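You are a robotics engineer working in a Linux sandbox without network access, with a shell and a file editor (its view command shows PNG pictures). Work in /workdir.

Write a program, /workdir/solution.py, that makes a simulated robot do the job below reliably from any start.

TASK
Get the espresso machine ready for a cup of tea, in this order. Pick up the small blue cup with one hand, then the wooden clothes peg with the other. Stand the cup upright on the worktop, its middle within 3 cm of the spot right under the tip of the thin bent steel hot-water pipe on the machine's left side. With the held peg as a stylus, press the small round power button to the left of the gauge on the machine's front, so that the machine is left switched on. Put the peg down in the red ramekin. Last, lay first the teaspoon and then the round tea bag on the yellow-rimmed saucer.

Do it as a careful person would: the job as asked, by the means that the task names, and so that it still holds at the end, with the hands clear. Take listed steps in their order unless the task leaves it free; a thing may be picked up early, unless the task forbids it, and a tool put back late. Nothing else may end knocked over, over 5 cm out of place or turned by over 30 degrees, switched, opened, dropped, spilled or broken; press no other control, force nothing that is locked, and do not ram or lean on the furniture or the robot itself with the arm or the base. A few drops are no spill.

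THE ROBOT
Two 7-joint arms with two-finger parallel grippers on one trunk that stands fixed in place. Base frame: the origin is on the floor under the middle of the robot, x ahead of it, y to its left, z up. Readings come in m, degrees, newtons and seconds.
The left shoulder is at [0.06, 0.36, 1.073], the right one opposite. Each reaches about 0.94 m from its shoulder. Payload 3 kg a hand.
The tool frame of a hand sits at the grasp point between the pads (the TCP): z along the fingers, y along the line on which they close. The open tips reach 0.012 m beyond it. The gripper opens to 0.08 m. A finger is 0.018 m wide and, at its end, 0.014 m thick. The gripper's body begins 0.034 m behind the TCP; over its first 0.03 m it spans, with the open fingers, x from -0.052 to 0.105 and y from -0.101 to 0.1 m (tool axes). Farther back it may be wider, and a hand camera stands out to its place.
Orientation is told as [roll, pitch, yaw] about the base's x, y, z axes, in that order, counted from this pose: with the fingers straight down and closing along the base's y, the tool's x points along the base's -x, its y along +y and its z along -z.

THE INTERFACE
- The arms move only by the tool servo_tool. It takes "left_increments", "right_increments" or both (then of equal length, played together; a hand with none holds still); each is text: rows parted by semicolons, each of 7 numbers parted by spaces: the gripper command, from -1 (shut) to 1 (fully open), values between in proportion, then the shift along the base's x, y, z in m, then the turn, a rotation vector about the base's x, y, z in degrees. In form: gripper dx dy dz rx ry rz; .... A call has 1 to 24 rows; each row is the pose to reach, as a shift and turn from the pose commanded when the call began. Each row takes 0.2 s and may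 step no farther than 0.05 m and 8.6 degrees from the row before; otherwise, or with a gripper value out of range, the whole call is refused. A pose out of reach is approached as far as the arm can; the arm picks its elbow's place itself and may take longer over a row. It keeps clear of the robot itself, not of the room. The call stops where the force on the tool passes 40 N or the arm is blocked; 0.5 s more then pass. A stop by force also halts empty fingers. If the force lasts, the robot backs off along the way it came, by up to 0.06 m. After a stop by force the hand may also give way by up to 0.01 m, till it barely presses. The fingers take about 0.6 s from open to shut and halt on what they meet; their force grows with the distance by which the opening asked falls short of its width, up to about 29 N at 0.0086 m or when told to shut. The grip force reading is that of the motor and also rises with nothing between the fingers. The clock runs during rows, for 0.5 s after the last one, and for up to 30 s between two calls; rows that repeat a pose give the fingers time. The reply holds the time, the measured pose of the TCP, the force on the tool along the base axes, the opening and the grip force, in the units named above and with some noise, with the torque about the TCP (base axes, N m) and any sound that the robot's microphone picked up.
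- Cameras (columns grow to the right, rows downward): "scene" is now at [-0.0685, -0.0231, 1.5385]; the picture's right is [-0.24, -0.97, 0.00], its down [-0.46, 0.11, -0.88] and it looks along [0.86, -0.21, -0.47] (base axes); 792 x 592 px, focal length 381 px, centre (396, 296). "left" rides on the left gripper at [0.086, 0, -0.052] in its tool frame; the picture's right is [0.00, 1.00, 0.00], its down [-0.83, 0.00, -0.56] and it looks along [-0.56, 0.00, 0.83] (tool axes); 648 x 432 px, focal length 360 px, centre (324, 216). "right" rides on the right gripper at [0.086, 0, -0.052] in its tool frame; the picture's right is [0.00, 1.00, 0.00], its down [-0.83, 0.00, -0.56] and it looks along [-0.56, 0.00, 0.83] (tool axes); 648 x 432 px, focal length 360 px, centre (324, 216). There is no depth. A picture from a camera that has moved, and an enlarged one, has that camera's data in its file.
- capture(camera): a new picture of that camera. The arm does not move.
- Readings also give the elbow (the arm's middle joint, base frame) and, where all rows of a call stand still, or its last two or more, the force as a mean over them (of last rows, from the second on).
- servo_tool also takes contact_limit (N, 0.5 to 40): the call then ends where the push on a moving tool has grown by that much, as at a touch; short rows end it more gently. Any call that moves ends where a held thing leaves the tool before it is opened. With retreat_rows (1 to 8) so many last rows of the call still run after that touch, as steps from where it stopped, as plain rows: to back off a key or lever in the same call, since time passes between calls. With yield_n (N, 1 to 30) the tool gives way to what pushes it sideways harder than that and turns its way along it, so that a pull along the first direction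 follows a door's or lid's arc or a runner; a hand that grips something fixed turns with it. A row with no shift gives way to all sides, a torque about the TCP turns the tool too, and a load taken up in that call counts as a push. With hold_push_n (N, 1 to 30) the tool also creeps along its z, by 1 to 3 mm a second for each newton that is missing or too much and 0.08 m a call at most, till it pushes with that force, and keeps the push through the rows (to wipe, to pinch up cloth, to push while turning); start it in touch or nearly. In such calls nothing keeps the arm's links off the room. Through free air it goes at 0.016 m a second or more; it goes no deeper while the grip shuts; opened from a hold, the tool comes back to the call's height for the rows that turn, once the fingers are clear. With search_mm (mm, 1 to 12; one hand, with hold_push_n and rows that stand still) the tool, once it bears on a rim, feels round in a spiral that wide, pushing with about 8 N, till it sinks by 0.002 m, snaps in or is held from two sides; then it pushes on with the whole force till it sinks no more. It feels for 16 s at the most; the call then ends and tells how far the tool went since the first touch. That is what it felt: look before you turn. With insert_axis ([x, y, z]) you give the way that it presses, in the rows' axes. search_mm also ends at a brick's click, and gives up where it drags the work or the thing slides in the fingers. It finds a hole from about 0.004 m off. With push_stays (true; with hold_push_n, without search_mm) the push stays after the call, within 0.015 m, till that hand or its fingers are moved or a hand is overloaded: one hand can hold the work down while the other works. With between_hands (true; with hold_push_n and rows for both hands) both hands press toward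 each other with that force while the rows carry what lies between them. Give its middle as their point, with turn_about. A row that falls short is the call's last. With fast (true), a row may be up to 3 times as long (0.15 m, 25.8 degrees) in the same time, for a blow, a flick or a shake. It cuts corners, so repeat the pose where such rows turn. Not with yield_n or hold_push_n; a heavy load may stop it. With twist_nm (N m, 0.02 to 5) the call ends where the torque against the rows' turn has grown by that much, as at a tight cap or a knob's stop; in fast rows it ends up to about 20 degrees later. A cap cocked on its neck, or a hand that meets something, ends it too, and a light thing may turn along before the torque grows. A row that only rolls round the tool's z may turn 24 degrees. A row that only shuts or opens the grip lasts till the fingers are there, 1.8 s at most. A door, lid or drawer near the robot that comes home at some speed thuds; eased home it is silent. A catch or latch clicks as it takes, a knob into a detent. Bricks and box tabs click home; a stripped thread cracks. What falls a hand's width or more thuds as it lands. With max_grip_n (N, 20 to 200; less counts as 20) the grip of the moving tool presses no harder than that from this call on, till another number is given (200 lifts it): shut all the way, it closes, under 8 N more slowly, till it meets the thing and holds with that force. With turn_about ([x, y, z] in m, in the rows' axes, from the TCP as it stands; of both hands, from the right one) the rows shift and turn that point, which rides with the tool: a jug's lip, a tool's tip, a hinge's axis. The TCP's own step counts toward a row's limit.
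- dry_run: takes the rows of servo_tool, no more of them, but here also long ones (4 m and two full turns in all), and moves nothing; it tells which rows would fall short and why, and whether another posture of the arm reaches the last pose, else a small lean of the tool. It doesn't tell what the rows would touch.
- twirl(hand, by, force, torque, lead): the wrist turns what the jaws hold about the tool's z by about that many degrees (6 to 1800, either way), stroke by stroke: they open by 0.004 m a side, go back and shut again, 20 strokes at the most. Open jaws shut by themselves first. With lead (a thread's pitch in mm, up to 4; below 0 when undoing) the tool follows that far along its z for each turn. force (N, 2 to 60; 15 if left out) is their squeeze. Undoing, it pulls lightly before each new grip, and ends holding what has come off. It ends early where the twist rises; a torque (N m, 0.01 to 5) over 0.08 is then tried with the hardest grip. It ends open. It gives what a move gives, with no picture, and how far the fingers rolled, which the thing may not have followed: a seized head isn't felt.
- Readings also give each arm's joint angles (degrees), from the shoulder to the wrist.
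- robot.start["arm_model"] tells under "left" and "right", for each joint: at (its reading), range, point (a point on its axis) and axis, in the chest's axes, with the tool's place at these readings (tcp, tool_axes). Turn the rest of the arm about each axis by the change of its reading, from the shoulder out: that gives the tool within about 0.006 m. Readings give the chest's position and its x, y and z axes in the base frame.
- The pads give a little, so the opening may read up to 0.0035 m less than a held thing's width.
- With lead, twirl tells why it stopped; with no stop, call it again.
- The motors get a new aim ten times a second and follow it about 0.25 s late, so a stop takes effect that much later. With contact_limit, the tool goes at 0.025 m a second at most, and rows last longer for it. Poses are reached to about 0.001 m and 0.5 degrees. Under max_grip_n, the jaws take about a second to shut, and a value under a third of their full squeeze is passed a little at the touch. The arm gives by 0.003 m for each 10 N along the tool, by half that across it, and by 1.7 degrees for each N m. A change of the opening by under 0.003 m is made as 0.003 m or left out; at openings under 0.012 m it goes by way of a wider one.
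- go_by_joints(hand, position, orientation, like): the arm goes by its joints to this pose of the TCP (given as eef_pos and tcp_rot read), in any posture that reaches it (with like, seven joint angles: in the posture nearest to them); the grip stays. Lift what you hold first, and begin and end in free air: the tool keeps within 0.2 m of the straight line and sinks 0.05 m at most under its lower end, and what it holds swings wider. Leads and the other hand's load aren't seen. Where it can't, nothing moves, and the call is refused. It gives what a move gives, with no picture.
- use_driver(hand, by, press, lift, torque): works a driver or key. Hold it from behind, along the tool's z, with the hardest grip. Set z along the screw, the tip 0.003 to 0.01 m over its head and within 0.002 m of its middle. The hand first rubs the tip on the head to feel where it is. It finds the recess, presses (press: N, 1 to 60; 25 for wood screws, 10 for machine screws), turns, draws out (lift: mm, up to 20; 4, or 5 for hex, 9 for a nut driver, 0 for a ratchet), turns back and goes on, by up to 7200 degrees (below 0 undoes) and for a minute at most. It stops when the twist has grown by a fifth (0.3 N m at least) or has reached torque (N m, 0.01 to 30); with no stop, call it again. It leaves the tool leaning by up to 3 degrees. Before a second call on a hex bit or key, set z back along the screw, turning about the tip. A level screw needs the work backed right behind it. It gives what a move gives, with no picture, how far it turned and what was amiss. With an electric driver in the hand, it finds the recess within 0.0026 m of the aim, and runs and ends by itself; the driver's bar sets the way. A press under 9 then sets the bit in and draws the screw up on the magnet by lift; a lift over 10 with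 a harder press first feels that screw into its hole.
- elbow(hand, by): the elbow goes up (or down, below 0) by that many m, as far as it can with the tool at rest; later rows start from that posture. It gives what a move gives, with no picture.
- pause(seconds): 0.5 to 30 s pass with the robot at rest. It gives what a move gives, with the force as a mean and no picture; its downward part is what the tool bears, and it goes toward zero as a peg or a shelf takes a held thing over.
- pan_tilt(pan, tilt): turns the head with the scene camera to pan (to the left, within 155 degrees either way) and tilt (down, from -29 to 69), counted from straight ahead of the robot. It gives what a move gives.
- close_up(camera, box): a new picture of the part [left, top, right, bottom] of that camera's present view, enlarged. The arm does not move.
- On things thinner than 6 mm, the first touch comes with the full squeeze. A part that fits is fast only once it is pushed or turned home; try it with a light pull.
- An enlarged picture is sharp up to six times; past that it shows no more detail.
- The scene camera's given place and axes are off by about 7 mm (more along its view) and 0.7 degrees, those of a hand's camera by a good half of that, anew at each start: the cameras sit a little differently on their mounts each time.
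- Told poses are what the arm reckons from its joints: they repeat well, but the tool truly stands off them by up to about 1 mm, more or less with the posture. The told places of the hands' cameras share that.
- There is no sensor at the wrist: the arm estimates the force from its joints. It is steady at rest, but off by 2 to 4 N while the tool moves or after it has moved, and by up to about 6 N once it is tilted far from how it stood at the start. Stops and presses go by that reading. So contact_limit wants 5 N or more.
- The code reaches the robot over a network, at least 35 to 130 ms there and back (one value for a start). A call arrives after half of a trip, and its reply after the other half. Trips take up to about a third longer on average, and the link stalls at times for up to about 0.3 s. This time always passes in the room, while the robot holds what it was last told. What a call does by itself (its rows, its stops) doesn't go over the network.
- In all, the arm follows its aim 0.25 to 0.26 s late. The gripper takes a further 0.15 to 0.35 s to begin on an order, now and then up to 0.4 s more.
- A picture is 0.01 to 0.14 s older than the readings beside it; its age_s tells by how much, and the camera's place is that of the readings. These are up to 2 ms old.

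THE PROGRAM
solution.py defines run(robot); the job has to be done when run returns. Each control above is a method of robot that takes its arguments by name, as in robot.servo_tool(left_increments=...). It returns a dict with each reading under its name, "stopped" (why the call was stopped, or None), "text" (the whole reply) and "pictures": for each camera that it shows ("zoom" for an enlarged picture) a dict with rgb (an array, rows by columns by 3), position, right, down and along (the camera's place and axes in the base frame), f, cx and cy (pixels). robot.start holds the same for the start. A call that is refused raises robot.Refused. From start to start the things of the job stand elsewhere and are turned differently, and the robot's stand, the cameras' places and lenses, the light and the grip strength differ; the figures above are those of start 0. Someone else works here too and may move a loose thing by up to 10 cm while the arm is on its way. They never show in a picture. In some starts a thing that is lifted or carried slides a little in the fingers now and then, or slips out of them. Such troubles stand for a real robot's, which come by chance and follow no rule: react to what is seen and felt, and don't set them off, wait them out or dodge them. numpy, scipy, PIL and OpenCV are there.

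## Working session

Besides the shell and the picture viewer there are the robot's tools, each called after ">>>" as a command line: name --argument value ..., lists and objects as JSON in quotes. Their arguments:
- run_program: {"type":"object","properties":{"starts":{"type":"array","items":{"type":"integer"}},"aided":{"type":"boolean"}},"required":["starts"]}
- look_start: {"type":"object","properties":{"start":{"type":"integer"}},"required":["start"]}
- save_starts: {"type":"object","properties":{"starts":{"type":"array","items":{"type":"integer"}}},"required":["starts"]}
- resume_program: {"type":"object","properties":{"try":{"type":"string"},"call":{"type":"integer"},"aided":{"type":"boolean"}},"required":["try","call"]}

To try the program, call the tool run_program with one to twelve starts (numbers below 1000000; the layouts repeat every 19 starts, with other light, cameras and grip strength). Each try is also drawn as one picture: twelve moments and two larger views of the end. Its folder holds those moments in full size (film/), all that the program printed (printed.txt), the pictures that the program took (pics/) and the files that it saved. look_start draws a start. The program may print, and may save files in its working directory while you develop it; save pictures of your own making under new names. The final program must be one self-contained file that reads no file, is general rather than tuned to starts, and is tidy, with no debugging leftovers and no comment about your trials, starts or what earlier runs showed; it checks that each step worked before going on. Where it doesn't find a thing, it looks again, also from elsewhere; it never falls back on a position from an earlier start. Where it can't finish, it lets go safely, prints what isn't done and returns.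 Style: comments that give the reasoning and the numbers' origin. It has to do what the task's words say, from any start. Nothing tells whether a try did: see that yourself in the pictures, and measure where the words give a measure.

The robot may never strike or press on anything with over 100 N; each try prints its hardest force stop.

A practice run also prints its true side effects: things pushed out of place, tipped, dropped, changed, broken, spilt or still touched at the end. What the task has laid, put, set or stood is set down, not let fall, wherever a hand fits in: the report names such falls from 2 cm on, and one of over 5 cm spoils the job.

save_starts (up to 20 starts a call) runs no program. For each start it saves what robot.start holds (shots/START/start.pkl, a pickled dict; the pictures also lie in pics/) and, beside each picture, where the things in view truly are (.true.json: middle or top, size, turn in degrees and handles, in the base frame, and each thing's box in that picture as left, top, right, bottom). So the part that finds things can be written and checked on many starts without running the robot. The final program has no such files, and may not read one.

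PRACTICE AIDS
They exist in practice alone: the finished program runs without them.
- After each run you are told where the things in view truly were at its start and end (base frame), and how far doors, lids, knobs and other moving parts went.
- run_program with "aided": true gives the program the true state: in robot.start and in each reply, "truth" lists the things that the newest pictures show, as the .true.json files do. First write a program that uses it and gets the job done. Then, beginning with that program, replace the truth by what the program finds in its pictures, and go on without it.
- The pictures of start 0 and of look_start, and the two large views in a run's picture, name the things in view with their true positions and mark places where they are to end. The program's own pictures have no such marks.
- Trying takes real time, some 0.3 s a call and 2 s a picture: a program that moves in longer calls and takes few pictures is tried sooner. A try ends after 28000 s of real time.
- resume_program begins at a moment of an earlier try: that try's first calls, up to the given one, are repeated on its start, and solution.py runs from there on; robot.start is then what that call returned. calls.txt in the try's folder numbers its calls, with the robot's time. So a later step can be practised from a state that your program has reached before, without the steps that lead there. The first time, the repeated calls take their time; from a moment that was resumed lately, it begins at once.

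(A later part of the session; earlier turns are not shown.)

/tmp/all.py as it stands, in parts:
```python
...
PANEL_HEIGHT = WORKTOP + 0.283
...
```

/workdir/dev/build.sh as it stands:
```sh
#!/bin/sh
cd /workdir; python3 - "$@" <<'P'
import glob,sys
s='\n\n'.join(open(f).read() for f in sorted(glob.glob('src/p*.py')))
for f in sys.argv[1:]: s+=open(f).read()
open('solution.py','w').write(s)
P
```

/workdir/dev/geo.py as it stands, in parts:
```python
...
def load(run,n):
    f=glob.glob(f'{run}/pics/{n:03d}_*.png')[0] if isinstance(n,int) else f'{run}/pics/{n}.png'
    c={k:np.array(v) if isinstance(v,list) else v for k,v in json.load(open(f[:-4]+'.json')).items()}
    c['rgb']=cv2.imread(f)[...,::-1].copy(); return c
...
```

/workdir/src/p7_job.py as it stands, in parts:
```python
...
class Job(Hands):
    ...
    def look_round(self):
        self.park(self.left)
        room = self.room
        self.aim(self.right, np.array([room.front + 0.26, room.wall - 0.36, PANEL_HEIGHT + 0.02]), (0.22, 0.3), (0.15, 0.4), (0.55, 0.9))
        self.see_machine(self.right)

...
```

```bash
cd /workdir; ls src dev; python3 - <<'E'
p='/workdir/src/p7_job.py'; s=open(p).read()
s=s.replace("np.array([room.front + 0.36, room.wall - 0.27, PANEL_HEIGHT - 0.03]), (0.36, 0.45), (0.1, 0.4), (0.5, 0.9))","np.array([room.front + 0.26, room.wall - 0.36, PANEL_HEIGHT + 0.02]), (0.22, 0.3), (0.15, 0.4), (0.55, 0.9))")
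open(p,'w').write(s)
E
OMP_NUM_THREADS=1 python3 dev/fake.py 0
```

```text
dev:
base.py
build.sh
fake.py
feas.py
feas2.py
geo.py
kin.py
m1.png
m2.png
m3.png
mont.py
stub.py
summ.py
t1.py
t2.py
t3.py
t4.py
t5.py
t6.py
t7.py
t8.py

src:
p0_head.py
p1_geometry.py
p2_picture.py
p4_arm.py
p5_plan.py
p6_room.py
p7_job.py
===== 0
STEP look round 0.0
  plan right get a view [0.55  0.368 0.249 0.256] gap 0.0389 q [  5. -10.   5. 106.  28.  50. -23.] 0.5s
   button None
STEP take cup 4.2
  plan right take the cup [-0.149  1.17   0.052 -0.11   0.127 -0.103  0.001  0.123] gap 0.0048 q [  29.   13.    1.  128. -119.   41.  -37.] 1.2s
STEP take peg 11.7
  plan left take the peg [-1.     0.026  0.268 -0.028  0.273  0.221 -0.255  1.007 -2.908  0.889  0.385] gap 0.0060 q [ 40.  13. -16. 126. -17.  34.  78.] 1.7s
STEP stand cup 18.3
  plan right put the cup down [0.088 0.005 0.507] gap 0.0083 q [  27.   43.   10.   83. -105.   39.  -62.] 0.7s
  plan left make room [ 0.713 -0.004  1.195 -0.136 -0.414  0.017] gap 0.0406 q [34. 23. -8. 71. 14. 70. 60.] 0.5s
STEP switch on 27.9
  plan left press the button [0.03  0.016 0.569] gap 0.0360 q [ 41.  37. -12.  58.  -5.  50.  90.] 0.5s
  plan right get a view [ 1.614 -0.084  0.29   2.196] gap 0.0404 q [  15.   22.  -22.   90.   91.   75. -163.] 0.6s
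   button None
PRESS None 
   button None
STEP peg away 43.8
  plan left put the peg down [ 0.756  0.6   -0.179] gap 0.0080 q [37. 36. -9. 78. 21. 81. 62.] 0.5s
  plan right get a view [1.364 0.5   0.363 1.334] gap 0.0465 q [ 19.  22. -29.  91.  59. 104. -33.] 0.5s
STEP spoon 57.1
  plan right take the spoon [-0.006  0.091 -0.    -0.933 -2.43  -0.407] gap 0.0236 q [ 19.  31. -10.  96.  13.  54.  86.] 1.4s
  plan right put the spoon down [-2.294 -0.284] gap 0.0406 q [ 21.  11.  -4. 122.  -2.  51. -30.] 0.6s
STEP bag 72.3
  plan right take the tea bag [ 1.774 -0.192  0.533 -0.617  0.031] gap 0.0289 q [ 37.  13.  -9. 123. -12.  48. -65.] 1.4s
  plan right put the tea bag down [ 0.336 -0.739  0.032] gap 0.0120 q [  32.   11.  -19.  126.  -10.   41. -100.] 0.6s
STEP finish 82.2
  plan right get a view [ 1.573  1.1    0.428 -0.725] gap 0.0418 q [  37.   -6.  -17.  105.   -4.   61. -105.] 0.5s
hops 33 cpu 15
```

```bash
cd /workdir; (OMP_NUM_THREADS=1 python3 dev/fake.py 1 2 3 4 5 6 7 8 9 > /tmp/f1.txt 2>&1 &) ; OMP_NUM_THREADS=1 python3 dev/fake.py 10 11 12 13 14 15 16 17 18 > /tmp/f2.txt 2>&1; sleep 15; cat /tmp/f1.txt /tmp/f2.txt | grep -v -e "^STEP" -e "button None" -e PRESS -e "get a view \[" -e "spoon down \[" -e "tea bag" | cut -c1-170; dev/build.sh dev/stub.py
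```

```text
===== 1
  plan right take the cup [ 0.152  1.214  0.05  -0.882  1.    -0.138  0.001  0.182] gap 0.0109 q [ -34.   33.   59.  122. -149.   42.  -47.] 2.5s
  plan left take the peg [ 0.815  0.02   0.2   -0.002 -0.729 -0.119 -0.233 -0.935  2.088  0.719  0.038] gap 0.0073 q [-29.  35.  61. 111. -45.  65. -36.] 1.7s
  plan right put the cup down [-0.119  0.     0.147] gap 0.0079 q [  35.   43.   -3.   82. -109.   30.  -54.] 0.6s
  plan left make room [ 0.734 -0.079  1.171 -1.783  0.037 -0.264] gap 0.0345 q [  31.   35.    1.   59.   10.   69. -161.] 0.5s
  plan left press the button [ 0.007  0.012 -1.001] gap 0.0359 q [ 30.  29.  -0.  82. -20.  12. -74.] 0.4s
  plan left put the peg down [-0.185  0.643  0.007] gap 0.0082 q [  35.   26.   -4.   94.   10.   85. -162.] 0.6s
  plan right take the spoon [-0.006  0.069 -0.108 -0.697 -2.11  -0.945] gap 0.0077 q [   4.   27.    9.  102.  -14.   49. -159.] 1.4s
hops 33 cpu 17
===== 2
  plan right take the cup [ 0.318  0.835  0.052  0.525  0.746 -0.505  0.007  0.633] gap 0.0105 q [ 68.  34. -33. 115.  18.  -8.  10.] 2.8s
take peg: the left arm finds no way to take the peg
take peg: the left arm finds no way to take the peg
take peg: the left arm finds no way to take the peg
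take peg: the left arm finds no way to take the peg
take peg: the left arm finds no way to take the peg
NOT DONE take peg
hops 4 cpu 28
===== 3
take cup: the right arm finds no way to take the cup
take cup: the right arm finds no way to take the cup
take cup: the right arm finds no way to take the cup
take cup: the right arm finds no way to take the cup
take cup: the right arm finds no way to take the cup
NOT DONE take cup
hops 3 cpu 19
===== 4
take cup: the right arm finds no way to take the cup
take cup: the right arm finds no way to take the cup
  plan right take the cup [ 0.43   1.115  0.051 -0.184  0.718  0.618  0.005  0.42 ] gap 0.0043 q [ -1.  31.  20.  97. 160.  10.   6.] 2.6s
  plan left take the peg [ 0.141  0.023 -0.095  0.028  0.239  0.169 -0.414 -1.422  1.959  0.765 -0.121] gap 0.0077 q [ 19.  47.   6.  68.  -9.  69. -31.] 1.6s
  plan right put the cup down [0.569 0.008 0.225] gap 0.0069 q [15. 56. 13. 62. 74. 26. 81.] 0.5s
  plan left make room [ 0.653  0.088  0.967  2.338 -0.518  0.58 ] gap 0.0291 q [ 74.  27. -40. 123.  58.  -4.  58.] 0.4s
  plan left press the button [ 0.233  0.009 -1.56 ] gap 0.0156 q [ 48.  70. -65.  37. 143.  42.   6.] 0.4s
  plan left put the peg down [ 0.847  0.641 -0.047] gap 0.0082 q [ 58.  63. -61.  62.  87. 104.  57.] 0.5s
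  plan right take the spoon [-0.006 -0.344  0.05  -0.286  2.304 -0.69 ] gap 0.0106 q [  3.  51.   8.  66. -24.  50.  42.] 1.2s
hops 33 cpu 24
===== 5
  plan right take the cup [ 0.342  1.127  0.052 -0.575  0.837  0.672  0.007  0.188] gap 0.0105 q [ 32.  45. -19.  79. 139.  10.  52.] 1.3s
  plan left take the peg [-0.964  0.025  0.011 -0.002  0.347  0.188 -0.243  1.451 -2.617  0.771 -0.016] gap 0.0095 q [ 23.  48.  -7.  66.   6.  66. -77.] 1.8s
  plan right put the cup down [0.671 0.006 0.138] gap 0.0066 q [ 31.  63. -12.  51.  90.  34.  86.] 0.6s
  plan left make room [ 0.657  0.149  0.974 -3.142 -0.217  0.851] gap 0.0221 q [  -6.   17.   32.  122.  -95.   36. -171.] 0.5s
  plan left press the button [ 0.024 -0.02   1.359] gap 0.0357 q [13. 58. 33. 51. -1. -1. 62.] 0.5s
  plan left put the peg down [1.217 0.636 0.006] gap 0.0082 q [ 1. 41. 35. 86. 17. 55. 88.] 0.6s
  plan right take the spoon [-0.006 -0.189  0.112  0.881  2.277 -0.371] gap 0.0088 q [  -3.   62.   31.   49.  -39.   68. -152.] 1.4s
hops 34 cpu 16
===== 6
  plan right take the cup [-0.34   1.15   0.052 -0.328  1.     1.112  0.007  0.562] gap 0.0104 q [  15.   29.   11.  104. -107.   44.  -52.] 1.4s
  plan left take the peg [-0.44   0.032 -0.175  0.014  0.597  0.102 -0.202  1.132  2.928  0.889  0.528] gap 0.0238 q [ 30.  35. -14.  89.  20.  62.  62.] 1.9s
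  plan right make room [ 0.828 -0.107  0.958  0.419  0.045 -0.05 ] gap 0.0372 q [   6.   38.   12.   85. -131.   16.  -47.] 0.5s
  plan right put the cup down [0.705 0.007 0.728] gap 0.0078 q [  27.   59.    2.   57. -102.    7.  -76.] 0.6s
  plan left make room [0.714 0.19  1.162 0.423 0.161 0.024] gap 0.0303 q [ 33.  33. -27.  59.  17.  98.  88.] 0.5s
  plan left press the button [-0.02  -0.02   0.862] gap 0.0325 q [ 36.  38. -18.  62.  44.  41.  51.] 0.5s
  plan left put the peg down [ 1.015  0.6   -0.32 ] gap 0.0080 q [ 34.  39. -17.  79.  46.  99.  64.] 0.5s
  plan right take the spoon [-0.006  0.047 -0.12  -0.99   0.022  0.655] gap 0.0065 q [   4.   46.   14.   70.  -19.   67. -143.] 1.3s
hops 31 cpu 16
===== 7
  plan right take the cup [-0.206  1.198  0.052 -0.534  0.881  0.837  0.     0.377] gap 0.0107 q [  20.   17.    9.  123. -117.   45.  -40.] 1.5s
  plan left take the peg [ 0.632  0.03   0.143 -0.075 -0.971  0.08  -0.132 -0.728  0.368  0.724  0.115] gap 0.0093 q [-105.  -56.  114.   89.   43.   71.  -57.] 1.9s
  plan right make room [ 0.739 -0.103  0.955  1.621  0.045  0.018] gap 0.0340 q [ 1. 32. 10. 96. 77. 59. 61.] 0.5s
take peg: the left arm finds no free way
  plan left take the peg [-0.221  0.033 -0.051 -0.037  0.059  0.033  0.046  0.756 -1.52   0.906 -0.129] gap 0.0053 q [ 14.  24.   9. 106.  -4.  54. -35.] 1.8s
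  plan right put the cup down [-0.051  0.002  0.114] gap 0.0089 q [  24.   48.   20.   79. -103.   56.  -64.] 0.6s
  plan left make room [ 0.735  0.078  1.204 -2.577  0.464  0.162] gap 0.0331 q [  38.   21.  -20.   79.   17.   52. -194.] 0.6s
  plan left press the button [0.009 0.011 1.134] gap 0.0359 q [41. 30. -8. 79. 68.  9. 25.] 0.4s
  plan left put the peg down [ 1.056  0.6   -0.491] gap 0.0080 q [ 41.  24. -21. 101.  36.  94.  62.] 0.6s
  plan right take the spoon [-0.006 -0.166 -0.001  0.946 -0.821 -0.05 ] gap 0.0208 q [ 17.  41.  -8.  78.  -4.  65. -66.] 1.5s
hops 35 cpu 21
===== 8
  plan right take the cup [ 0.315  1.168  0.052 -0.357  0.663  0.12   0.001  0.943] gap 0.0096 q [  31.   26.    5.  107. -137.   26.  -35.] 3.9s
  plan left take the peg [ 0.699  0.016 -0.058 -0.012  0.181  0.021 -0.131 -0.953  2.931  0.868  0.314] gap 0.0101 q [ -4.  20.  19. 114.  -8.  51. -11.] 1.6s
  plan right make room [ 0.762  0.014  0.951 -0.085 -0.009  0.009] gap 0.0307 q [  27.   36.   -2.   87. -125.   14.  -48.] 0.5s
  plan right put the cup down [0.2   0.006 0.57 ] gap 0.0090 q [  30.   57.    3.   58. -118.    4.  -63.] 0.6s
  plan left make room [ 0.669  0.259  1.153 -0.345  0.707  0.184] gap 0.0355 q [ 12.  16.  12.  88. -43.  96. -22.] 0.5s
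  plan left press the button [-0.042 -0.027 -1.107] gap 0.0258 q [ 6. 23. 26. 93. 47.  4. 30.] 0.4s
  plan left put the peg down [-0.541  0.73   0.011] gap 0.0086 q [ 10.  24.  17. 100.  -9. 103.  -1.] 0.6s
  plan right take the spoon [-0.007 -0.096  0.    -0.587 -2.059 -0.254] gap 0.0279 q [ 38.  46. -28.  75.  16.  63.  86.] 1.5s
hops 34 cpu 18
===== 9
  plan right take the cup [-0.979  1.163  0.051 -0.025  0.665  0.942  0.006  0.242] gap 0.0071 q [ 14.  37.  12.  93. -83.  73. -55.] 4.0s
  plan left take the peg [-0.874  0.022  0.393 -0.004 -0.095 -0.065  0.067  1.818 -2.99   0.607  0.006] gap 0.0052 q [ 16.  33.   3.  92. -29.  59. -72.] 1.7s
  plan right make room [ 0.744 -0.052  0.958  2.451  0.005 -0.028] gap 0.0373 q [-2. 37. 20. 91. 71. 55. 64.] 0.5s
  plan right put the cup down [1.355 0.008 0.854] gap 0.0080 q [  25.   60.    4.   55. -106.    7.  -75.] 0.6s
  plan left make room [ 0.737  0.193  1.177  0.738 -0.235 -0.114] gap 0.0282 q [ 18.  34.   4.  53. -17.  95. -43.] 0.5s
  plan left press the button [0.017 0.001 0.691] gap 0.0359 q [ 21.  39.  13.  58. -34.  45. -76.] 0.5s
  plan left put the peg down [ 1.65   0.601 -0.024] gap 0.0080 q [ 28.   8.  -4. 123.  16.  45. -74.] 0.6s
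  plan right take the spoon [-0.006 -0.184  0.003  0.066  2.209 -0.945] gap 0.0213 q [  28.   49.  -17.   69.   13.   53. -173.] 1.4s
hops 34 cpu 19
===== 10
  plan right take the cup [ 0.855  1.147  0.045 -0.28   0.647 -0.283  0.005  0.49 ] gap 0.0089 q [ 14.  24.  10. 111. 125.  27.  36.] 3.8s
  plan left take the peg [ 0.662  0.019  0.259  0.069 -0.632 -0.052 -0.013 -1.245  0.152  0.788 -0.54 ] gap 0.0066 q [ 43.  42. -25.  79.   8.  75. -54.] 1.6s
  plan right make room [ 0.802 -0.115  0.961 -0.08   0.049  0.019] gap 0.0401 q [ -7.  36.  30.  92. 102.  17.  53.] 0.5s
  plan right put the cup down [0.098 0.006 0.178] gap 0.0058 q [12. 55. 29. 70. 80. 11. 68.] 0.6s
  plan left make room [ 0.835  0.102  1.251 -0.772  0.249 -0.757] gap 0.0365 q [ 32.  26. -15.  72.  -8.  40. -86.] 0.5s
  plan left press the button [ 0.007  0.003 -1.069] gap 0.0359 q [ 32.  39.  -5.  67. -16.  18. -77.] 0.4s
  plan left put the peg down [ 2.064  0.632 -0.067] gap 0.0081 q [ 35.  17.  -1. 115.  21.  30. -44.] 0.6s
  plan right take the spoon [-0.006 -0.148 -0.067  0.689  0.917  0.555] gap 0.0096 q [  2.  50.  16.  62. -20.  76. -13.] 1.3s
hops 34 cpu 17
===== 11
take cup: the right arm finds no way to take the cup
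  plan right take the cup [-0.415  0.837  0.049  0.982  0.852  1.051  0.006  0.532] gap 0.0048 q [ 37.  30.  -9. 100. -64.  36. 103.] 2.6s
  plan left take the peg [ 0.549  0.024  0.139  0.005 -0.795 -0.017  0.113 -0.968  2.399  0.655  0.139] gap 0.0072 q [ 36.  23. -18. 108.  -0.  52. -71.] 1.8s
  plan right make room [ 0.801 -0.069  0.953  0.5   -0.024 -0.042] gap 0.0304 q [ 40.  37. -26.  96. -40.   1.  61.] 0.5s
  plan right put the cup down [1.047 0.008 0.517] gap 0.0047 q [ 30.  56.   3.  67.   9.   9. -14.] 0.6s
  plan left make room [ 0.748  0.143  1.165  1.843 -0.583 -0.067] gap 0.0304 q [ 52.  27. -41.  79.   1.  60.  32.] 0.5s
  plan left press the button [-0.028 -0.011 -1.1  ] gap 0.0351 q [  43.   36.  -19.   76.   36.    8. -121.] 0.4s
  plan left put the peg down [0.473 0.609 0.   ] gap 0.0080 q [  42.   28.  -21.   94.   30.   81. -142.] 0.5s
  plan right take the spoon [-0.006  0.025 -0.114 -0.323 -0.718 -0.761] gap 0.0085 q [   4.   40.   15.   80.  -19.   62. -155.] 1.2s
hops 31 cpu 20
===== 12
take cup: the right arm finds no way to take the cup
  plan right take the cup [-0.527  0.867  0.052  0.42   0.626  1.317  0.004  0.745] gap 0.0041 q [ -2.  21.  27. 115. -84.  45. 115.] 2.4s
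  plan left take the peg [-0.724  0.022  0.058  0.027  0.43  -0.202 -0.045  1.479 -2.334  0.8   -0.505] gap 0.0045 q [ 47.  32. -27.  98.  18.  50. -27.] 1.5s
  plan right make room [ 0.755 -0.129  0.958  0.733  0.046  0.035] gap 0.0370 q [  3.  27.  11. 106. -67.   3.  65.] 0.4s
  plan right put the cup down [1.187 0.005 0.1  ] gap 0.0041 q [  2.  51.  27.  83. -25.   3.  -2.] 0.6s
  plan left make room [ 0.798  0.085  1.125  2.334 -0.254  0.51 ] gap 0.0286 q [ 57.  37. -47.  79.  31.  46. 102.] 0.5s
  plan left press the button [0.01  0.002 1.146] gap 0.0359 q [ 46.  49. -23.  55.  42.  16.  62.] 0.5s
  plan left put the peg down [0.71  0.637 0.035] gap 0.0082 q [ 47.  44. -28.  72.  48.  87.  53.] 0.6s
  plan right take the spoon [-0.006  0.098 -0.001 -0.023 -2.245 -0.866] gap 0.0266 q [ 9. 45. -6. 72. 11. 62. 96.] 1.4s
hops 35 cpu 20
===== 13
  plan right take the cup [-0.363  1.169  0.052 -0.93   0.218  0.925  0.004  0.498] gap 0.0096 q [ 37.  26.  -5. 109. -97.  47. -49.] 1.3s
  plan left take the peg [ 0.842  0.028  0.002  0.046  0.228  0.096  0.134 -1.346 -1.802  0.639 -0.151] gap 0.0055 q [ 9. 34. 12. 90. -9. 59. 81.] 1.8s
  plan right make room [ 0.783 -0.122  0.956  0.177  0.024 -0.018] gap 0.0355 q [  27.   29.   -9.   99. -111.   27.  -48.] 0.5s
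  plan right put the cup down [0.79  0.006 0.294] gap 0.0092 q [  25.   61.    3.   53. -108.    3.  -73.] 0.6s
  plan left make room [ 0.725  0.153  1.163 -0.6    0.155 -0.484] gap 0.0309 q [  4.   6.  16. 107.  -8.  40.  47.] 0.5s
  plan left press the button [ 0.01   0.002 -1.098] gap 0.0359 q [11. 35. 22. 77.  9. 11. 67.] 0.5s
  plan left put the peg down [-2.282  0.6   -0.131] gap 0.0080 q [ 17.  12.   6. 120. -46.  53. -75.] 0.6s
  plan right take the spoon [-0.006  0.059 -0.12  -0.669 -2.24  -0.539] gap 0.0091 q [   6.   39.   12.   83.  -17.   59. -156.] 1.3s
hops 31 cpu 15
===== 14
  plan right take the cup [-0.457  1.19   0.048 -0.654  0.526  0.474  0.     0.855] gap 0.0106 q [ 53.  30. -21. 107. -87.  48. -49.] 1.3s
  plan left take the peg [ 0.782  0.03   0.513  0.036 -0.266 -0.009 -0.095 -0.862 -0.437  0.738  1.297] gap 0.0075 q [ 57.  34. -35. 102. -15.  41. -99.] 1.8s
  plan right make room [ 0.861 -0.1    0.964  1.482 -0.025 -0.046] gap 0.0345 q [ 20.  45. -11.  77. 101.  47.  65.] 0.5s
  plan right put the cup down [0.867 0.003 0.913] gap 0.0085 q [  29.   62.   -4.   51. -109.    2.  -67.] 0.6s
  plan left make room [ 0.811  0.162  1.192  1.428 -0.789  0.452] gap 0.0322 q [ 44.  39. -50.  58.  37.  71. -51.] 0.5s
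stand cup: the right arm finds no free way
  plan right put the cup down [0.852 0.003 0.858] gap 0.0086 q [  25.   61.    5.   53. -113.    7.  -70.] 0.6s
  plan left press the button [ 0.007  0.009 -0.748] gap 0.0359 q [ 54.  43. -40.  60.   1.  41. -84.] 0.4s
  plan left put the peg down [1.177 0.6   0.699] gap 0.0080 q [  52.   42.  -45.   80.   17.  103. -130.] 0.5s
  plan right take the spoon [-0.006 -0.002 -0.007  0.122 -0.708  0.766] gap 0.0189 q [  3.  42.  19.  80. -14.  61. -11.] 1.2s
hops 40 cpu 20
===== 15
take cup: the right arm finds no way to take the cup
take cup: the right arm finds no way to take the cup
take cup: the right arm finds no way to take the cup
take cup: the right arm finds no way to take the cup
take cup: the right arm finds no way to take the cup
NOT DONE take cup
hops 2 cpu 21
===== 16
  plan right take the cup [-0.176  1.111  0.051 -0.547  0.924  0.306  0.007  0.889] gap 0.0036 q [  57.   27.  -41.  113. -117.   19.  -32.] 1.2s
  plan left take the peg [-0.147  0.027 -0.175  0.037  1.     0.11  -0.131  1.222  2.442  0.756 -0.206] gap 0.0205 q [ 22.  23.   1. 106.  -7.  59. -19.] 1.7s
  plan right put the cup down [-0.198  0.008  0.721] gap 0.0057 q [ 52.  49. -20.  75. -65.  45. -71.] 0.6s
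  plan left make room [ 0.676  0.071  1.222 -1.786  0.39  -0.015] gap 0.0342 q [  18.    7.    8.   96.  -16.   49. -114.] 0.6s
  plan left press the button [-0.028 -0.03   1.201] gap 0.0291 q [23. 30. 15. 80. 55.  8. 27.] 0.5s
switch on: the right arm finds no free way
  plan left press the button [-0.03  -0.024  1.22 ] gap 0.0294 q [17. 31. 23. 81. 52.  5. 27.] 0.5s
switch on: the right arm finds no free way
  plan left press the button [-0.032 -0.014  1.202] gap 0.0288 q [15. 32. 26. 82. 44.  5. 34.] 0.5s
switch on: the right arm finds no free way
  plan left press the button [-0.027 -0.025  1.224] gap 0.0293 q [21. 31. 18. 80. 58.  7. 23.] 0.5s
  plan left put the peg down [1.353 0.6   0.087] gap 0.0080 q [18. 32. 15. 95. 48. 47. 76.] 0.6s
spoon: the right arm finds no way to take the spoon
spoon: the right arm finds no way to take the spoon
spoon: the right arm finds no way to take the spoon
spoon: the right arm finds no way to take the spoon
spoon: the right arm finds no way to take the spoon
NOT DONE spoon
hops 21 cpu 36
===== 17
take cup: the right arm finds no way to take the cup
take cup: the right arm finds no way to take the cup
take cup: the right arm finds no way to take the cup
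take cup: the right arm finds no way to take the cup
take cup: the right arm finds no way to take the cup
NOT DONE take cup
hops 3 cpu 21
===== 18
  plan right take the cup [ 0.057  1.127  0.044 -0.835  0.335  0.437  0.004  0.509] gap 0.0031 q [  52.   24.  -33.  114. -145.   18.  -14.] 1.4s
  plan left take the peg [-0.366  0.023  0.268  0.06  -0.899 -0.041  0.071  1.574 -1.07   0.738 -0.402] gap 0.0070 q [ 36.  34. -11.  89.  -1.  72. -41.] 1.8s
  plan right make room [ 0.838 -0.202  0.958 -0.177  0.022 -0.02 ] gap 0.0335 q [  23.   37.  -17.   87. -119.   12.  -44.] 0.5s
  plan right put the cup down [0.247 0.008 0.742] gap 0.0066 q [  26.   49.   -5.   70. -128.    4.  -46.] 0.7s
  plan left make room [ 0.704  0.097  1.174 -1.109  0.172 -0.056] gap 0.0325 q [ 49.  20. -24.  82. -15.  72. -99.] 0.5s
  plan left press the button [0.012 0.005 1.2  ] gap 0.0359 q [ 43.  47. -19.  60.  -8.  11. -73.] 0.5s
  plan left put the peg down [ 0.584  0.603 -0.025] gap 0.0079 q [  48.   28.  -16.   93.   24.   75. -125.] 0.6s
  plan right take the spoon [-0.006  0.021 -0.    -0.263 -0.645  0.978] gap 0.0274 q [11. 41. -7. 78.  7. 61. 84.] 1.4s
hops 34 cpu 16
```

>>> run_program --starts '[0]' --aided true

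```text
start 0: the program ran to its end; ended at 162 s after 109 calls; force stops 0; side effects: none; picture: runs/007_start0/film.png
truly, at the start (base frame, m): espresso cup middle [0.646, -0.104, 0.949], turned 0.0 degrees; dolly peg middle [0.619, 0.163, 0.926], turned 130.0 degrees; hot water spout spot top [0.777, 0.066, 0.92], turned 0.0 degrees; espresso power button middle [0.824, -0.02, 1.203], slid to -0.0 (shut 0.0, open 0.003); ramekin middle [0.646, 0.009, 0.943], turned -2.0 degrees; teaspoon middle [0.725, -0.223, 0.927], turned 96.0 degrees; saucer middle [0.59, -0.23, 0.929], turned 0.0 degrees; tea bag middle [0.56, -0.12, 0.925]
truly, at the end (base frame, m): espresso cup middle [0.782, 0.067, 0.949], turned 6.0 degrees; dolly peg middle [0.634, -0.003, 0.96], turned 131.0 degrees; hot water spout spot top [0.777, 0.066, 0.92], turned 0.0 degrees; espresso power button middle [0.824, -0.02, 1.203], slid to -0.0 (shut 0.0, open 0.003); ramekin middle [0.646, 0.009, 0.943], turned -2.0 degrees; teaspoon middle [0.593, -0.209, 0.939], turned -128.0 degrees; saucer middle [0.591, -0.238, 0.929], turned -5.0 degrees; tea bag middle [0.615, -0.252, 0.933]; fridge door middle [0.511, 0.574, 1.486], turned to 0.0 degrees (shut 0.0, open 100.0)
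truly, parts that move: espresso power button slides from 0 (shut) to 3 (open) mm: -0 at the start, -0 to -0 on the way, -0 at the end; fridge door turns from 0 (shut) to 100 (open) degrees: 0 at the start, 0 to 0 on the way, 0 at the end; brew button slides from 0 (shut) to 3 (open) mm: -0 at the start, -0 to -0 on the way, -0 at the end; hot water dial turns from 0 (shut) to 90 (open) degrees: 0 at the start, 0 to 0 on the way, 0 at the end; group head clamp slides from 0 (shut) to 9 (open) mm: 0 at the start, 0 to 0 on the way, 0 at the end; kettle lid turns from 0 (shut) to 82 (open) degrees: -0 at the start, -0 to -0 on the way, -0 at the end; kettle switch turns from 0 (shut) to 14 (open) degrees: 0 at the start, 0 to 0 on the way, 0 at the end; cutlery top drawer slides from 0 (shut) to 420 (open) mm: 0 at the start, 0 to 0 on the way, 0 at the end
eg in ramekin right open 0.03 0.08 F [-0.4, -0.1, -0.2] 0.0
STEP spoon 94.7
  plan right take the spoon [-0.009 -0.033 -0.    -0.548 -2.288 -0.478] gap 0.0264 q [ 20.  31. -11.  96.   5.  54.  93.] 1.8s
   snap 22 confirm spoon right open 0.03 0.0276 F [1.5, -0.3, -0.1] 0.0
   snap 23 grasp right open 0.03 0.0276 F [0.0, -0.4, -0.1] 0.0
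   snap 24 lifted right open 0.03 0.0059 F [0.7, -0.7, -1.3] 29.0 ('spoon', 'exp', array([ 0.724, -0.223,  0.94 ]), {'centre': [0.725, -0.223, 0.947], 'yaw': 96.0, 'tilt': 0, 'foot_top_z': [0.94, 0.954]})
  plan right put the spoon down [-2.284 -0.872] gap 0.0386 q [ 21.   9.  -5. 127.   2.  43. -35.] 0.7s
   snap 25 confirm saucer right open 0.03 0.0059 F [1.2, -0.6, 0.0] 29.2 ('spoon', 'exp', array([ 0.584, -0.209,  1.007]), {'centre': [0.584, -0.209, 1.014], 'yaw': -131.0, 'tilt': 0, 'foot_top_z': [1.006, 1.021]})
   snap 26 down right open 0.03 0.0059 F [1.1, 0.3, 0.9] 29.1 ('spoon', 'exp', array([ 0.584, -0.209,  0.936]), {'centre': [0.584, -0.209, 0.943], 'yaw': -131.0, 'tilt': 3, 'foot_top_z': [0.932, 0.954]})
   moved spoon [ 0.584 -0.209  0.936] [ 0.592 -0.205  0.923] 9
   snap 27 confirm spoon right open 0.03 0.0277 F [0.4, -0.1, -1.2] 0.1
STEP bag 125.7
  plan right take the tea bag [ 1.846  0.068  0.99  -0.482  0.032] gap 0.0257 q [  9.  12.  16. 126.   1.  42. -82.] 2.1s
   snap 28 confirm tea bag right open 0.03 0.0599 F [1.1, -0.3, 0.2] 0.1
   snap 29 grasp right open 0.03 0.0599 F [0.7, -0.8, 0.8] 0.1
   snap 30 lifted right open 0.03 0.0046 F [-0.9, -0.2, -0.4] 9.7 ('tea bag', 'exp', array([ 0.561, -0.12 ,  0.94 ]), {'centre': [0.56, -0.12, 0.956]})
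  plan right put the tea bag down [-2.172 -0.579  0.031] gap 0.0080 q [  9.  11.   3. 125.  -4.  41.  34.] 0.8s
   snap 31 confirm saucer right open 0.03 0.0046 F [-0.4, 0.2, -0.3] 8.8 ('tea bag', 'exp', array([ 0.616, -0.247,  1.002]), {'centre': [0.617, -0.247, 1.018]})
   snap 32 down right open 0.03 0.0046 F [0.2, -1.9, 0.7] 9.2 ('tea bag', 'exp', array([ 0.616, -0.247,  0.932]), {'centre': [0.616, -0.247, 0.947]})
   moved spoon [ 0.592 -0.205  0.923] [ 0.593 -0.209  0.924] 7
   moved tea bag [ 0.616 -0.247  0.932] [ 0.615 -0.252  0.927] None
   moved saucer [ 0.59 -0.23  0.92] [ 0.591 -0.238  0.92 ] 0
   snap 33 confirm tea bag right open 0.03 0.0545 F [0.0, -0.9, -1.0] 0.0
STEP finish 157.2
  plan right get a view [1.45  1.104 0.428 3.142] gap 0.0408 q [ -0.  -1.  -3. 110.  58.  76.  76.] 0.6s
   snap 34 end right open 0.03 0.0545 F [-1.6, -1.5, 0.4] 0.0
```

```bash
cd /workdir; cut -c1-330 runs/007_start0/printed.txt | head -60; ls runs/007_start0 runs/007_start0/pics | head -90 | tr '\n' ' '
```

```text
STEP look round 0.0
  plan right get a view [0.55  0.368 0.249 0.256] gap 0.0389 q [  5. -10.   5. 106.  28.  50. -23.] 0.6s
   snap 1 machine right open 0.08 0.08 F [-0.4, 0.9, 0.0] 0.0
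   snap 2 machine zoom right open 0.08 0.08 F [-0.4, 0.9, 0.0] 0.0
   button {'name': 'espresso power button', 'centre': [0.824, -0.02, 1.203], 'handles': [[0.822, -0.022, 1.203]], 'moves': 'slides', 'axis': [0.62, 0.79, 0.0], 'now': -0.0, 'shut_open': [0.0, 0.003]}
STEP take cup 4.7
  plan right take the cup [-0.156  1.161  0.051 -0.081  0.118 -0.156  0.001  0.112] gap 0.0050 q [  28.   13.    2.  128. -118.   41.  -38.] 1.4s
   snap 3 confirm cup right open 0.08 0.08 F [1.4, 1.7, -1.3] 0.0
   snap 4 grasp right open 0.08 0.08 F [0.3, 0.9, -0.5] 0.0
   snap 5 lifted right open 0.08 0.0593 F [0.3, 0.7, -2.9] 29.2 ('cup', 'exp', array([ 0.626, -0.105,  0.94 ]), {'centre': [0.645, -0.104, 0.969], 'yaw': 0.0, 'tilt': 0, 'foot_top_z': [0.94, 0.998]})
STEP take peg 18.7
  plan left take the peg [-1.     0.026  0.268 -0.028  0.273  0.221 -0.255  1.007 -2.908  0.889  0.385] gap 0.0060 q [ 40.  13. -16. 126. -17.  34.  78.] 3.0s
   snap 6 confirm peg left open 0.0298 0.0593 F [0.9, -1.5, 1.1] 0.0 ('cup', 'exp', array([ 0.626, -0.104,  0.94 ]), {'centre': [0.645, -0.104, 0.969], 'yaw': 0.0, 'tilt': 0, 'foot_top_z': [0.94, 0.998]})
   snap 7 grasp left open 0.0298 0.0593 F [-0.4, 0.0, -0.3] 0.1 ('cup', 'exp', array([ 0.626, -0.104,  0.94 ]), {'centre': [0.645, -0.104, 0.969], 'yaw': 0.0, 'tilt': 0, 'foot_top_z': [0.94, 0.998]})
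   snap 8 lifted left open 0.0131 0.0593 F [0.3, -2.0, 0.0] 28.7 ('peg', 'exp', array([0.619, 0.163, 0.946]), {'centre': [0.619, 0.162, 0.946], 'yaw': 129.0, 'tilt': 0, 'foot_top_z': [0.939, 0.952]}) ('cup', 'exp', array([ 0.626, -0.104,  0.94 ]), {'centre': [0.645, -0.104, 0.969], 'yaw': 0.0, 'tilt': 0, 'foot_top_z': [0.94, 0.9
STEP stand cup 35.5
  plan right put the cup down [0.106 0.004 0.325] gap 0.0077 q [  21.   44.   19.   83. -109.   43.  -62.] 0.7s
  plan left make room [ 0.769  0.105  1.188  0.276 -0.433 -0.313] gap 0.0326 q [ 39.  16. -19.  92.  -3.  39.  85.] 0.6s
   snap 9 cup at spot right open 0.0131 0.0593 F [1.5, 0.0, -2.1] 29.2 ('peg', 'exp', array([0.77 , 0.106, 1.188]), {'centre': [0.77, 0.105, 1.189], 'yaw': 146.0, 'tilt': 31, 'foot_top_z': [1.178, 1.199]}) ('cup', 'exp', array([0.701, 0.069, 0.955]), {'centre': [0.72, 0.071, 0.985], 'yaw': 6.0, 'tilt': 0, 'foot_top_z': [0.955, 1
   snap 10 down right open 0.0131 0.0593 F [-0.2, 0.7, 2.2] 29.2 ('peg', 'exp', array([0.769, 0.105, 1.188]), {'centre': [0.77, 0.104, 1.189], 'yaw': 146.0, 'tilt': 31, 'foot_top_z': [1.178, 1.199]}) ('cup', 'exp', array([0.763, 0.065, 0.92 ]), {'centre': [0.782, 0.067, 0.949], 'yaw': 6.0, 'tilt': 0, 'foot_top_z': [0.92, 0.978]}
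   snap 11 confirm cup right open 0.0131 0.08 F [1.6, 0.8, -1.4] 0.0 ('peg', 'exp', array([0.77 , 0.105, 1.188]), {'centre': [0.77, 0.104, 1.189], 'yaw': 146.0, 'tilt': 31, 'foot_top_z': [1.178, 1.199]})
STEP switch on 52.9
  plan left press the button [0.028 0.021 0.772] gap 0.0360 q [ 49.  32. -23.  74.   1.  30.  91.] 1.0s
  plan right get a view [ 1.574  0.305  0.3   -1.221] gap 0.0404 q [  -3.   12.    5.   90.   67.   57. -169.] 0.6s
   snap 12 machine right open 0.0131 0.08 F [-1.2, -1.5, -0.1] 0.1 ('peg', 'exp', array([ 0.771, -0.085,  1.204]), {'centre': [0.771, -0.086, 1.205], 'yaw': 141.0, 'tilt': 45, 'foot_top_z': [1.195, 1.216]})
   snap 13 machine zoom right open 0.0131 0.08 F [-1.2, -1.5, -0.1] 0.1 ('peg', 'exp', array([ 0.771, -0.085,  1.204]), {'centre': [0.771, -0.086, 1.205], 'yaw': 141.0, 'tilt': 45, 'foot_top_z': [1.195, 1.216]})
   button {'name': 'espresso power button', 'centre': [0.824, -0.02, 1.203], 'handles': [[0.822, -0.022, 1.203]], 'moves': 'slides', 'axis': [0.62, 0.79, 0.0], 'now': -0.0, 'shut_open': [0.0, 0.003]}
   snap 14 peg own left open 0.0131 0.08 F [1.0, 0.5, 0.9] 28.7 ('peg', 'exp', array([ 0.771, -0.085,  1.204]), {'centre': [0.771, -0.086, 1.205], 'yaw': 141.0, 'tilt': 45, 'foot_top_z': [1.195, 1.216]})
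PRESS None time_s: 73.4
left_eef_pos: [0.7579, -0.0895, 1.2116]
left_tcp_rot: [-46.6, -10.1, 61.3]
left_ft_force: [0.4, -0.9, 0.2]
left_moment: [0.2, 0.13, 0.02]
left_opening: 0.0131
left_grip_force: 29.1
left_joint angles: [50.8, 31.5, -23.1, 74.8, -0.7, 29.7, 93.3]
left_elbow: [0.23, 0.2019, 1.303]
right_eef_pos: [0.7687, -0.2289, 1.2834]
right_tcp_rot: [-64.8, -8.3, 146.9]
right_ft_force: [-1.2, -1.6, 0.0]
right_moment: [0.24, 0.06, 0.32]
right_opening: 0.08
right_grip_force: 0.0
right_joint angles: [0.9, 12.1, 0.0, 89.4, 67.6, 57.9, -169.1]
right_elbow: [0.2071, -0.358, 1.3648]
left joints allow a turn about the tool's z of: [320.0, -40.0]
chest position: [-0.0001, 0.0002, 1.073]
chest axes: [[1.0, 0.0, 0.0001], [0.0, 1.0, -0.0001], [-0.0001, 0.0001, 1.0]]
head pan, tilt: [-13.6, 28.3]
heard: click
   snap 15 machine right open 0.0131 0.08 F [-0.8, -1.1, -0.1] 0.2 ('peg', 'exp', array([ 0.771, -0.085,  1.204]), {'centre': [0.771, -0.087, 1.205], 'yaw': 141.0, 'tilt': 45, 'foot_top_z': [1.195, 1.215]})
   snap 16 machine zoom right open 0.0131 0.08 F [-0.8, -1.1, -0.1] 0.2 ('peg', 'exp', array([ 0.771, -0.085,  1.204]), {'centre': [0.771, -0.087, 1.205], 'yaw': 141.0, 'tilt': 45, 'foot_top_z': [1.195, 1.215]})
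   button {'name': 'espresso power button', 'centre': [0.824, -0.02, 1.203], 'handles': [[0.822, -0.022, 1.203]], 'moves': 'slides', 'axis': [0.62, 0.79, 0.0], 'now': -0.0, 'shut_open': [0.0, 0.003]}
   snap 17 peg own left open 0.0131 0.08 F [1.4, -1.5, 0.2] 29.5 ('peg', 'exp', array([ 0.771, -0.085,  1.204]), {'centre': [0.771, -0.087, 1.205], 'yaw': 141.0, 'tilt': 45, 'foot_top_z': [1.195, 1.215]})
STEP peg away 74.4
  plan left put the peg down [ 0.738  0.6   -0.099] gap 0.0080 q [ 53.  37. -31.  83.  34.  79.  55.] 0.7s
  plan right get a view [1.337 0.5   0.339 0.44 ] gap 0.0340 q [ 13.   4.  -7. 108.  39.  73. -65.] 0.8s
   snap 18 confirm ramekin right open 0.0131 0.08 F [-0.4, -0.7, -0.5] 0.1 ('peg', 'exp', array([ 0.62 , -0.014,  1.016]), {'centre': [0.62, -0.015, 1.016], 'yaw': 129.0, 'tilt': 34, 'foot_top_z': [0.982, 1.051]})
   snap 19 peg own left open 0.0131 0.08 F [0.1, -0.9, -0.6] 28.7 ('peg', 'exp', array([ 0.62 , -0.014,  1.016]), {'centre': [0.62, -0.015, 1.016], 'yaw': 129.0, 'tilt': 34, 'foot_top_z': [0.982, 1.051]})
   snap 20 down left open 0.0131 0.08 F [0.7, -0.6, 0.6] 29.5 ('peg', 'exp', array([ 0.631, -0.005,  0.964]), {'centre': [0.631, -0.006, 0.964], 'yaw': 129.0, 'tilt': 34, 'foot_top_z': [0.93, 0.998]})
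runs/007_start0: calls.txt film film.png pics printed.txt snap01.pkl snap02.pkl snap03.pkl snap04.pkl snap05.pkl snap06.pkl snap07.pkl snap08.pkl snap09.pkl snap10.pkl snap11.pkl snap12.pkl snap13.pkl snap14.pkl snap15.pkl snap16.pkl snap17.pkl snap18.pkl snap19.pkl snap20.pkl snap21.pkl snap22.pkl snap23.pkl snap24.pkl snap25.pkl snap26.pkl snap27.pkl snap28.pkl snap29.pkl snap30.pkl snap31.pkl snap32.pkl snap33.pkl snap34.pkl solution.py  runs/007_start0/pics: 000_left.json 000_left.png 000_right.json 000_right.png 000_scene.json 000_scene.png 003_right.json 003_right.png 004_zoom.json 004_zoom.png 008_right.json 008_right.png 012_right.json 012_right.png 015_right.json 015_right.png 020_left.json 020_left.png 025_left.json 025_left.png 029_left.json 029_left.png 035_right.json 035_right.png 040_right.json 040_right.png 045_right.json 045_right.png 056_right.json 056_right.png 057_zoom.json 057_zoom.png 059_left.json 059_left.png 063_right.json 063_right.png 064_zoom.json 064_zoom.png 065_left.json 065_left.png 071_right.json 071_right.png 072_left.json 072_left.png 076_left.json 076_left.png 079_right.json 
```

View /workdir/runs/007_start0/film.png

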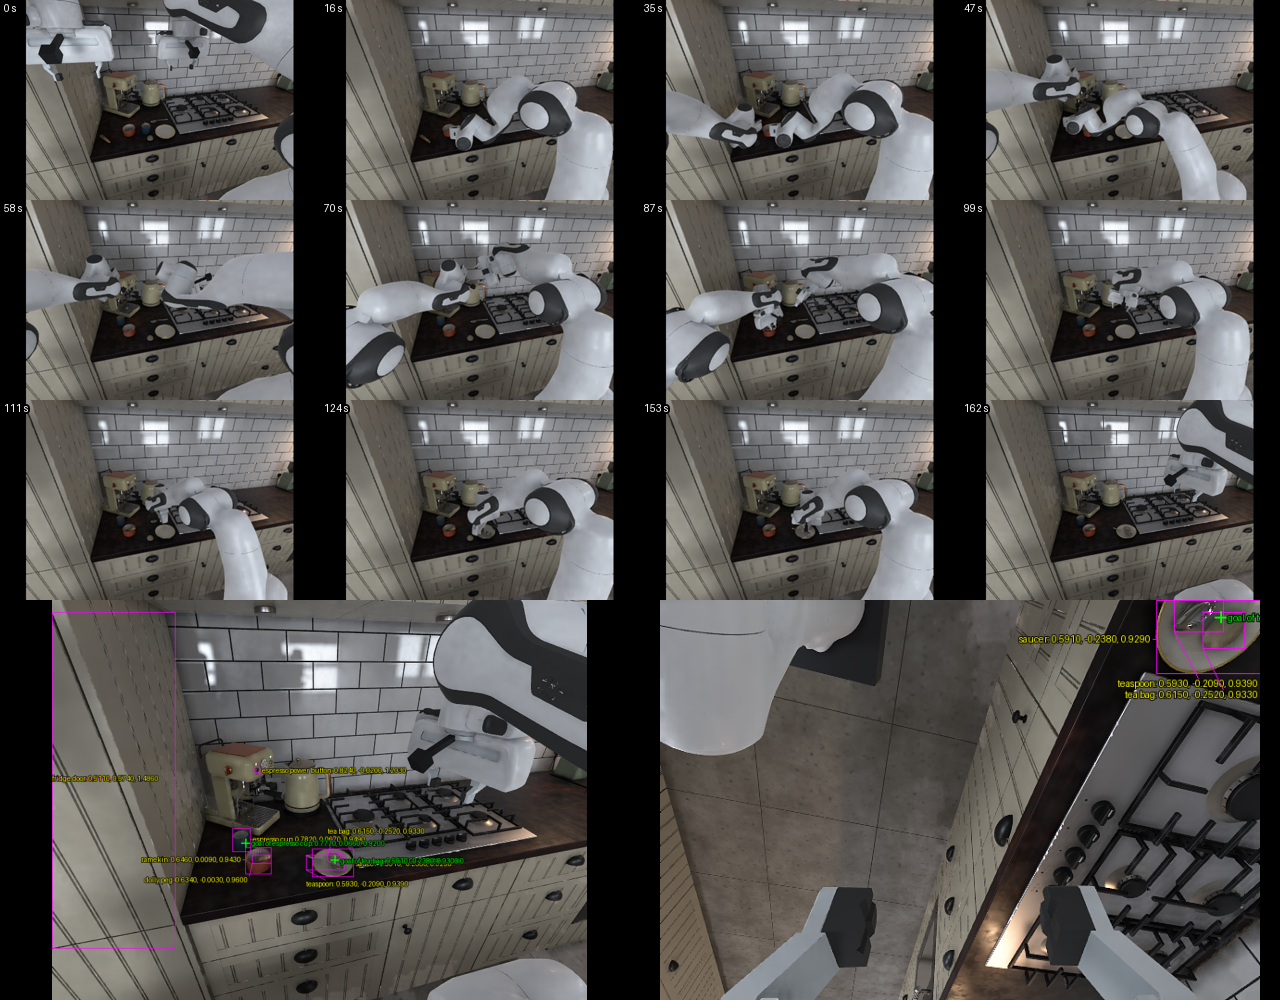

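```bash
cd /workdir; cat > dev/snaps.py <<'E'
import sys,pickle,cv2,numpy as np
run=sys.argv[1]; cols=int(sys.argv[2]); sc=float(sys.argv[3]); ims=[]
for n in sys.argv[4:]:
    r,n=(n.split(':') if ':' in n else (run,n))
    import glob; r=glob.glob(f'/workdir/runs/{int(r):03d}_*')[0]
    d=pickle.load(open(f'{r}/snap{int(n):02d}.pkl','rb')); im=np.ascontiguousarray(np.asarray(d['shot']['rgb'])[...,::-1])
    im=cv2.resize(im,(int(648*sc),int(648*sc*im.shape[0]/im.shape[1])),interpolation=cv2.INTER_AREA)[:int(432*sc)]
    im=np.pad(im,((0,int(432*sc)-im.shape[0]),(0,0),(0,0)))
    cv2.putText(im,f"{r[14:]} {n} {d['tag']}",(3,14),0,0.45,(0,255,255),1); ims.append(im)
while len(ims)%cols: ims.append(ims[0]*0)
cv2.imwrite('/workdir/dev/m1.png',np.vstack([np.hstack(ims[i:i+cols]) for i in range(0,len(ims),cols)]))
E
python3 dev/snaps.py 7 3 1 1 3 5 6 8 9 11 12 13 14 16 18
```

```text
(no output)
```

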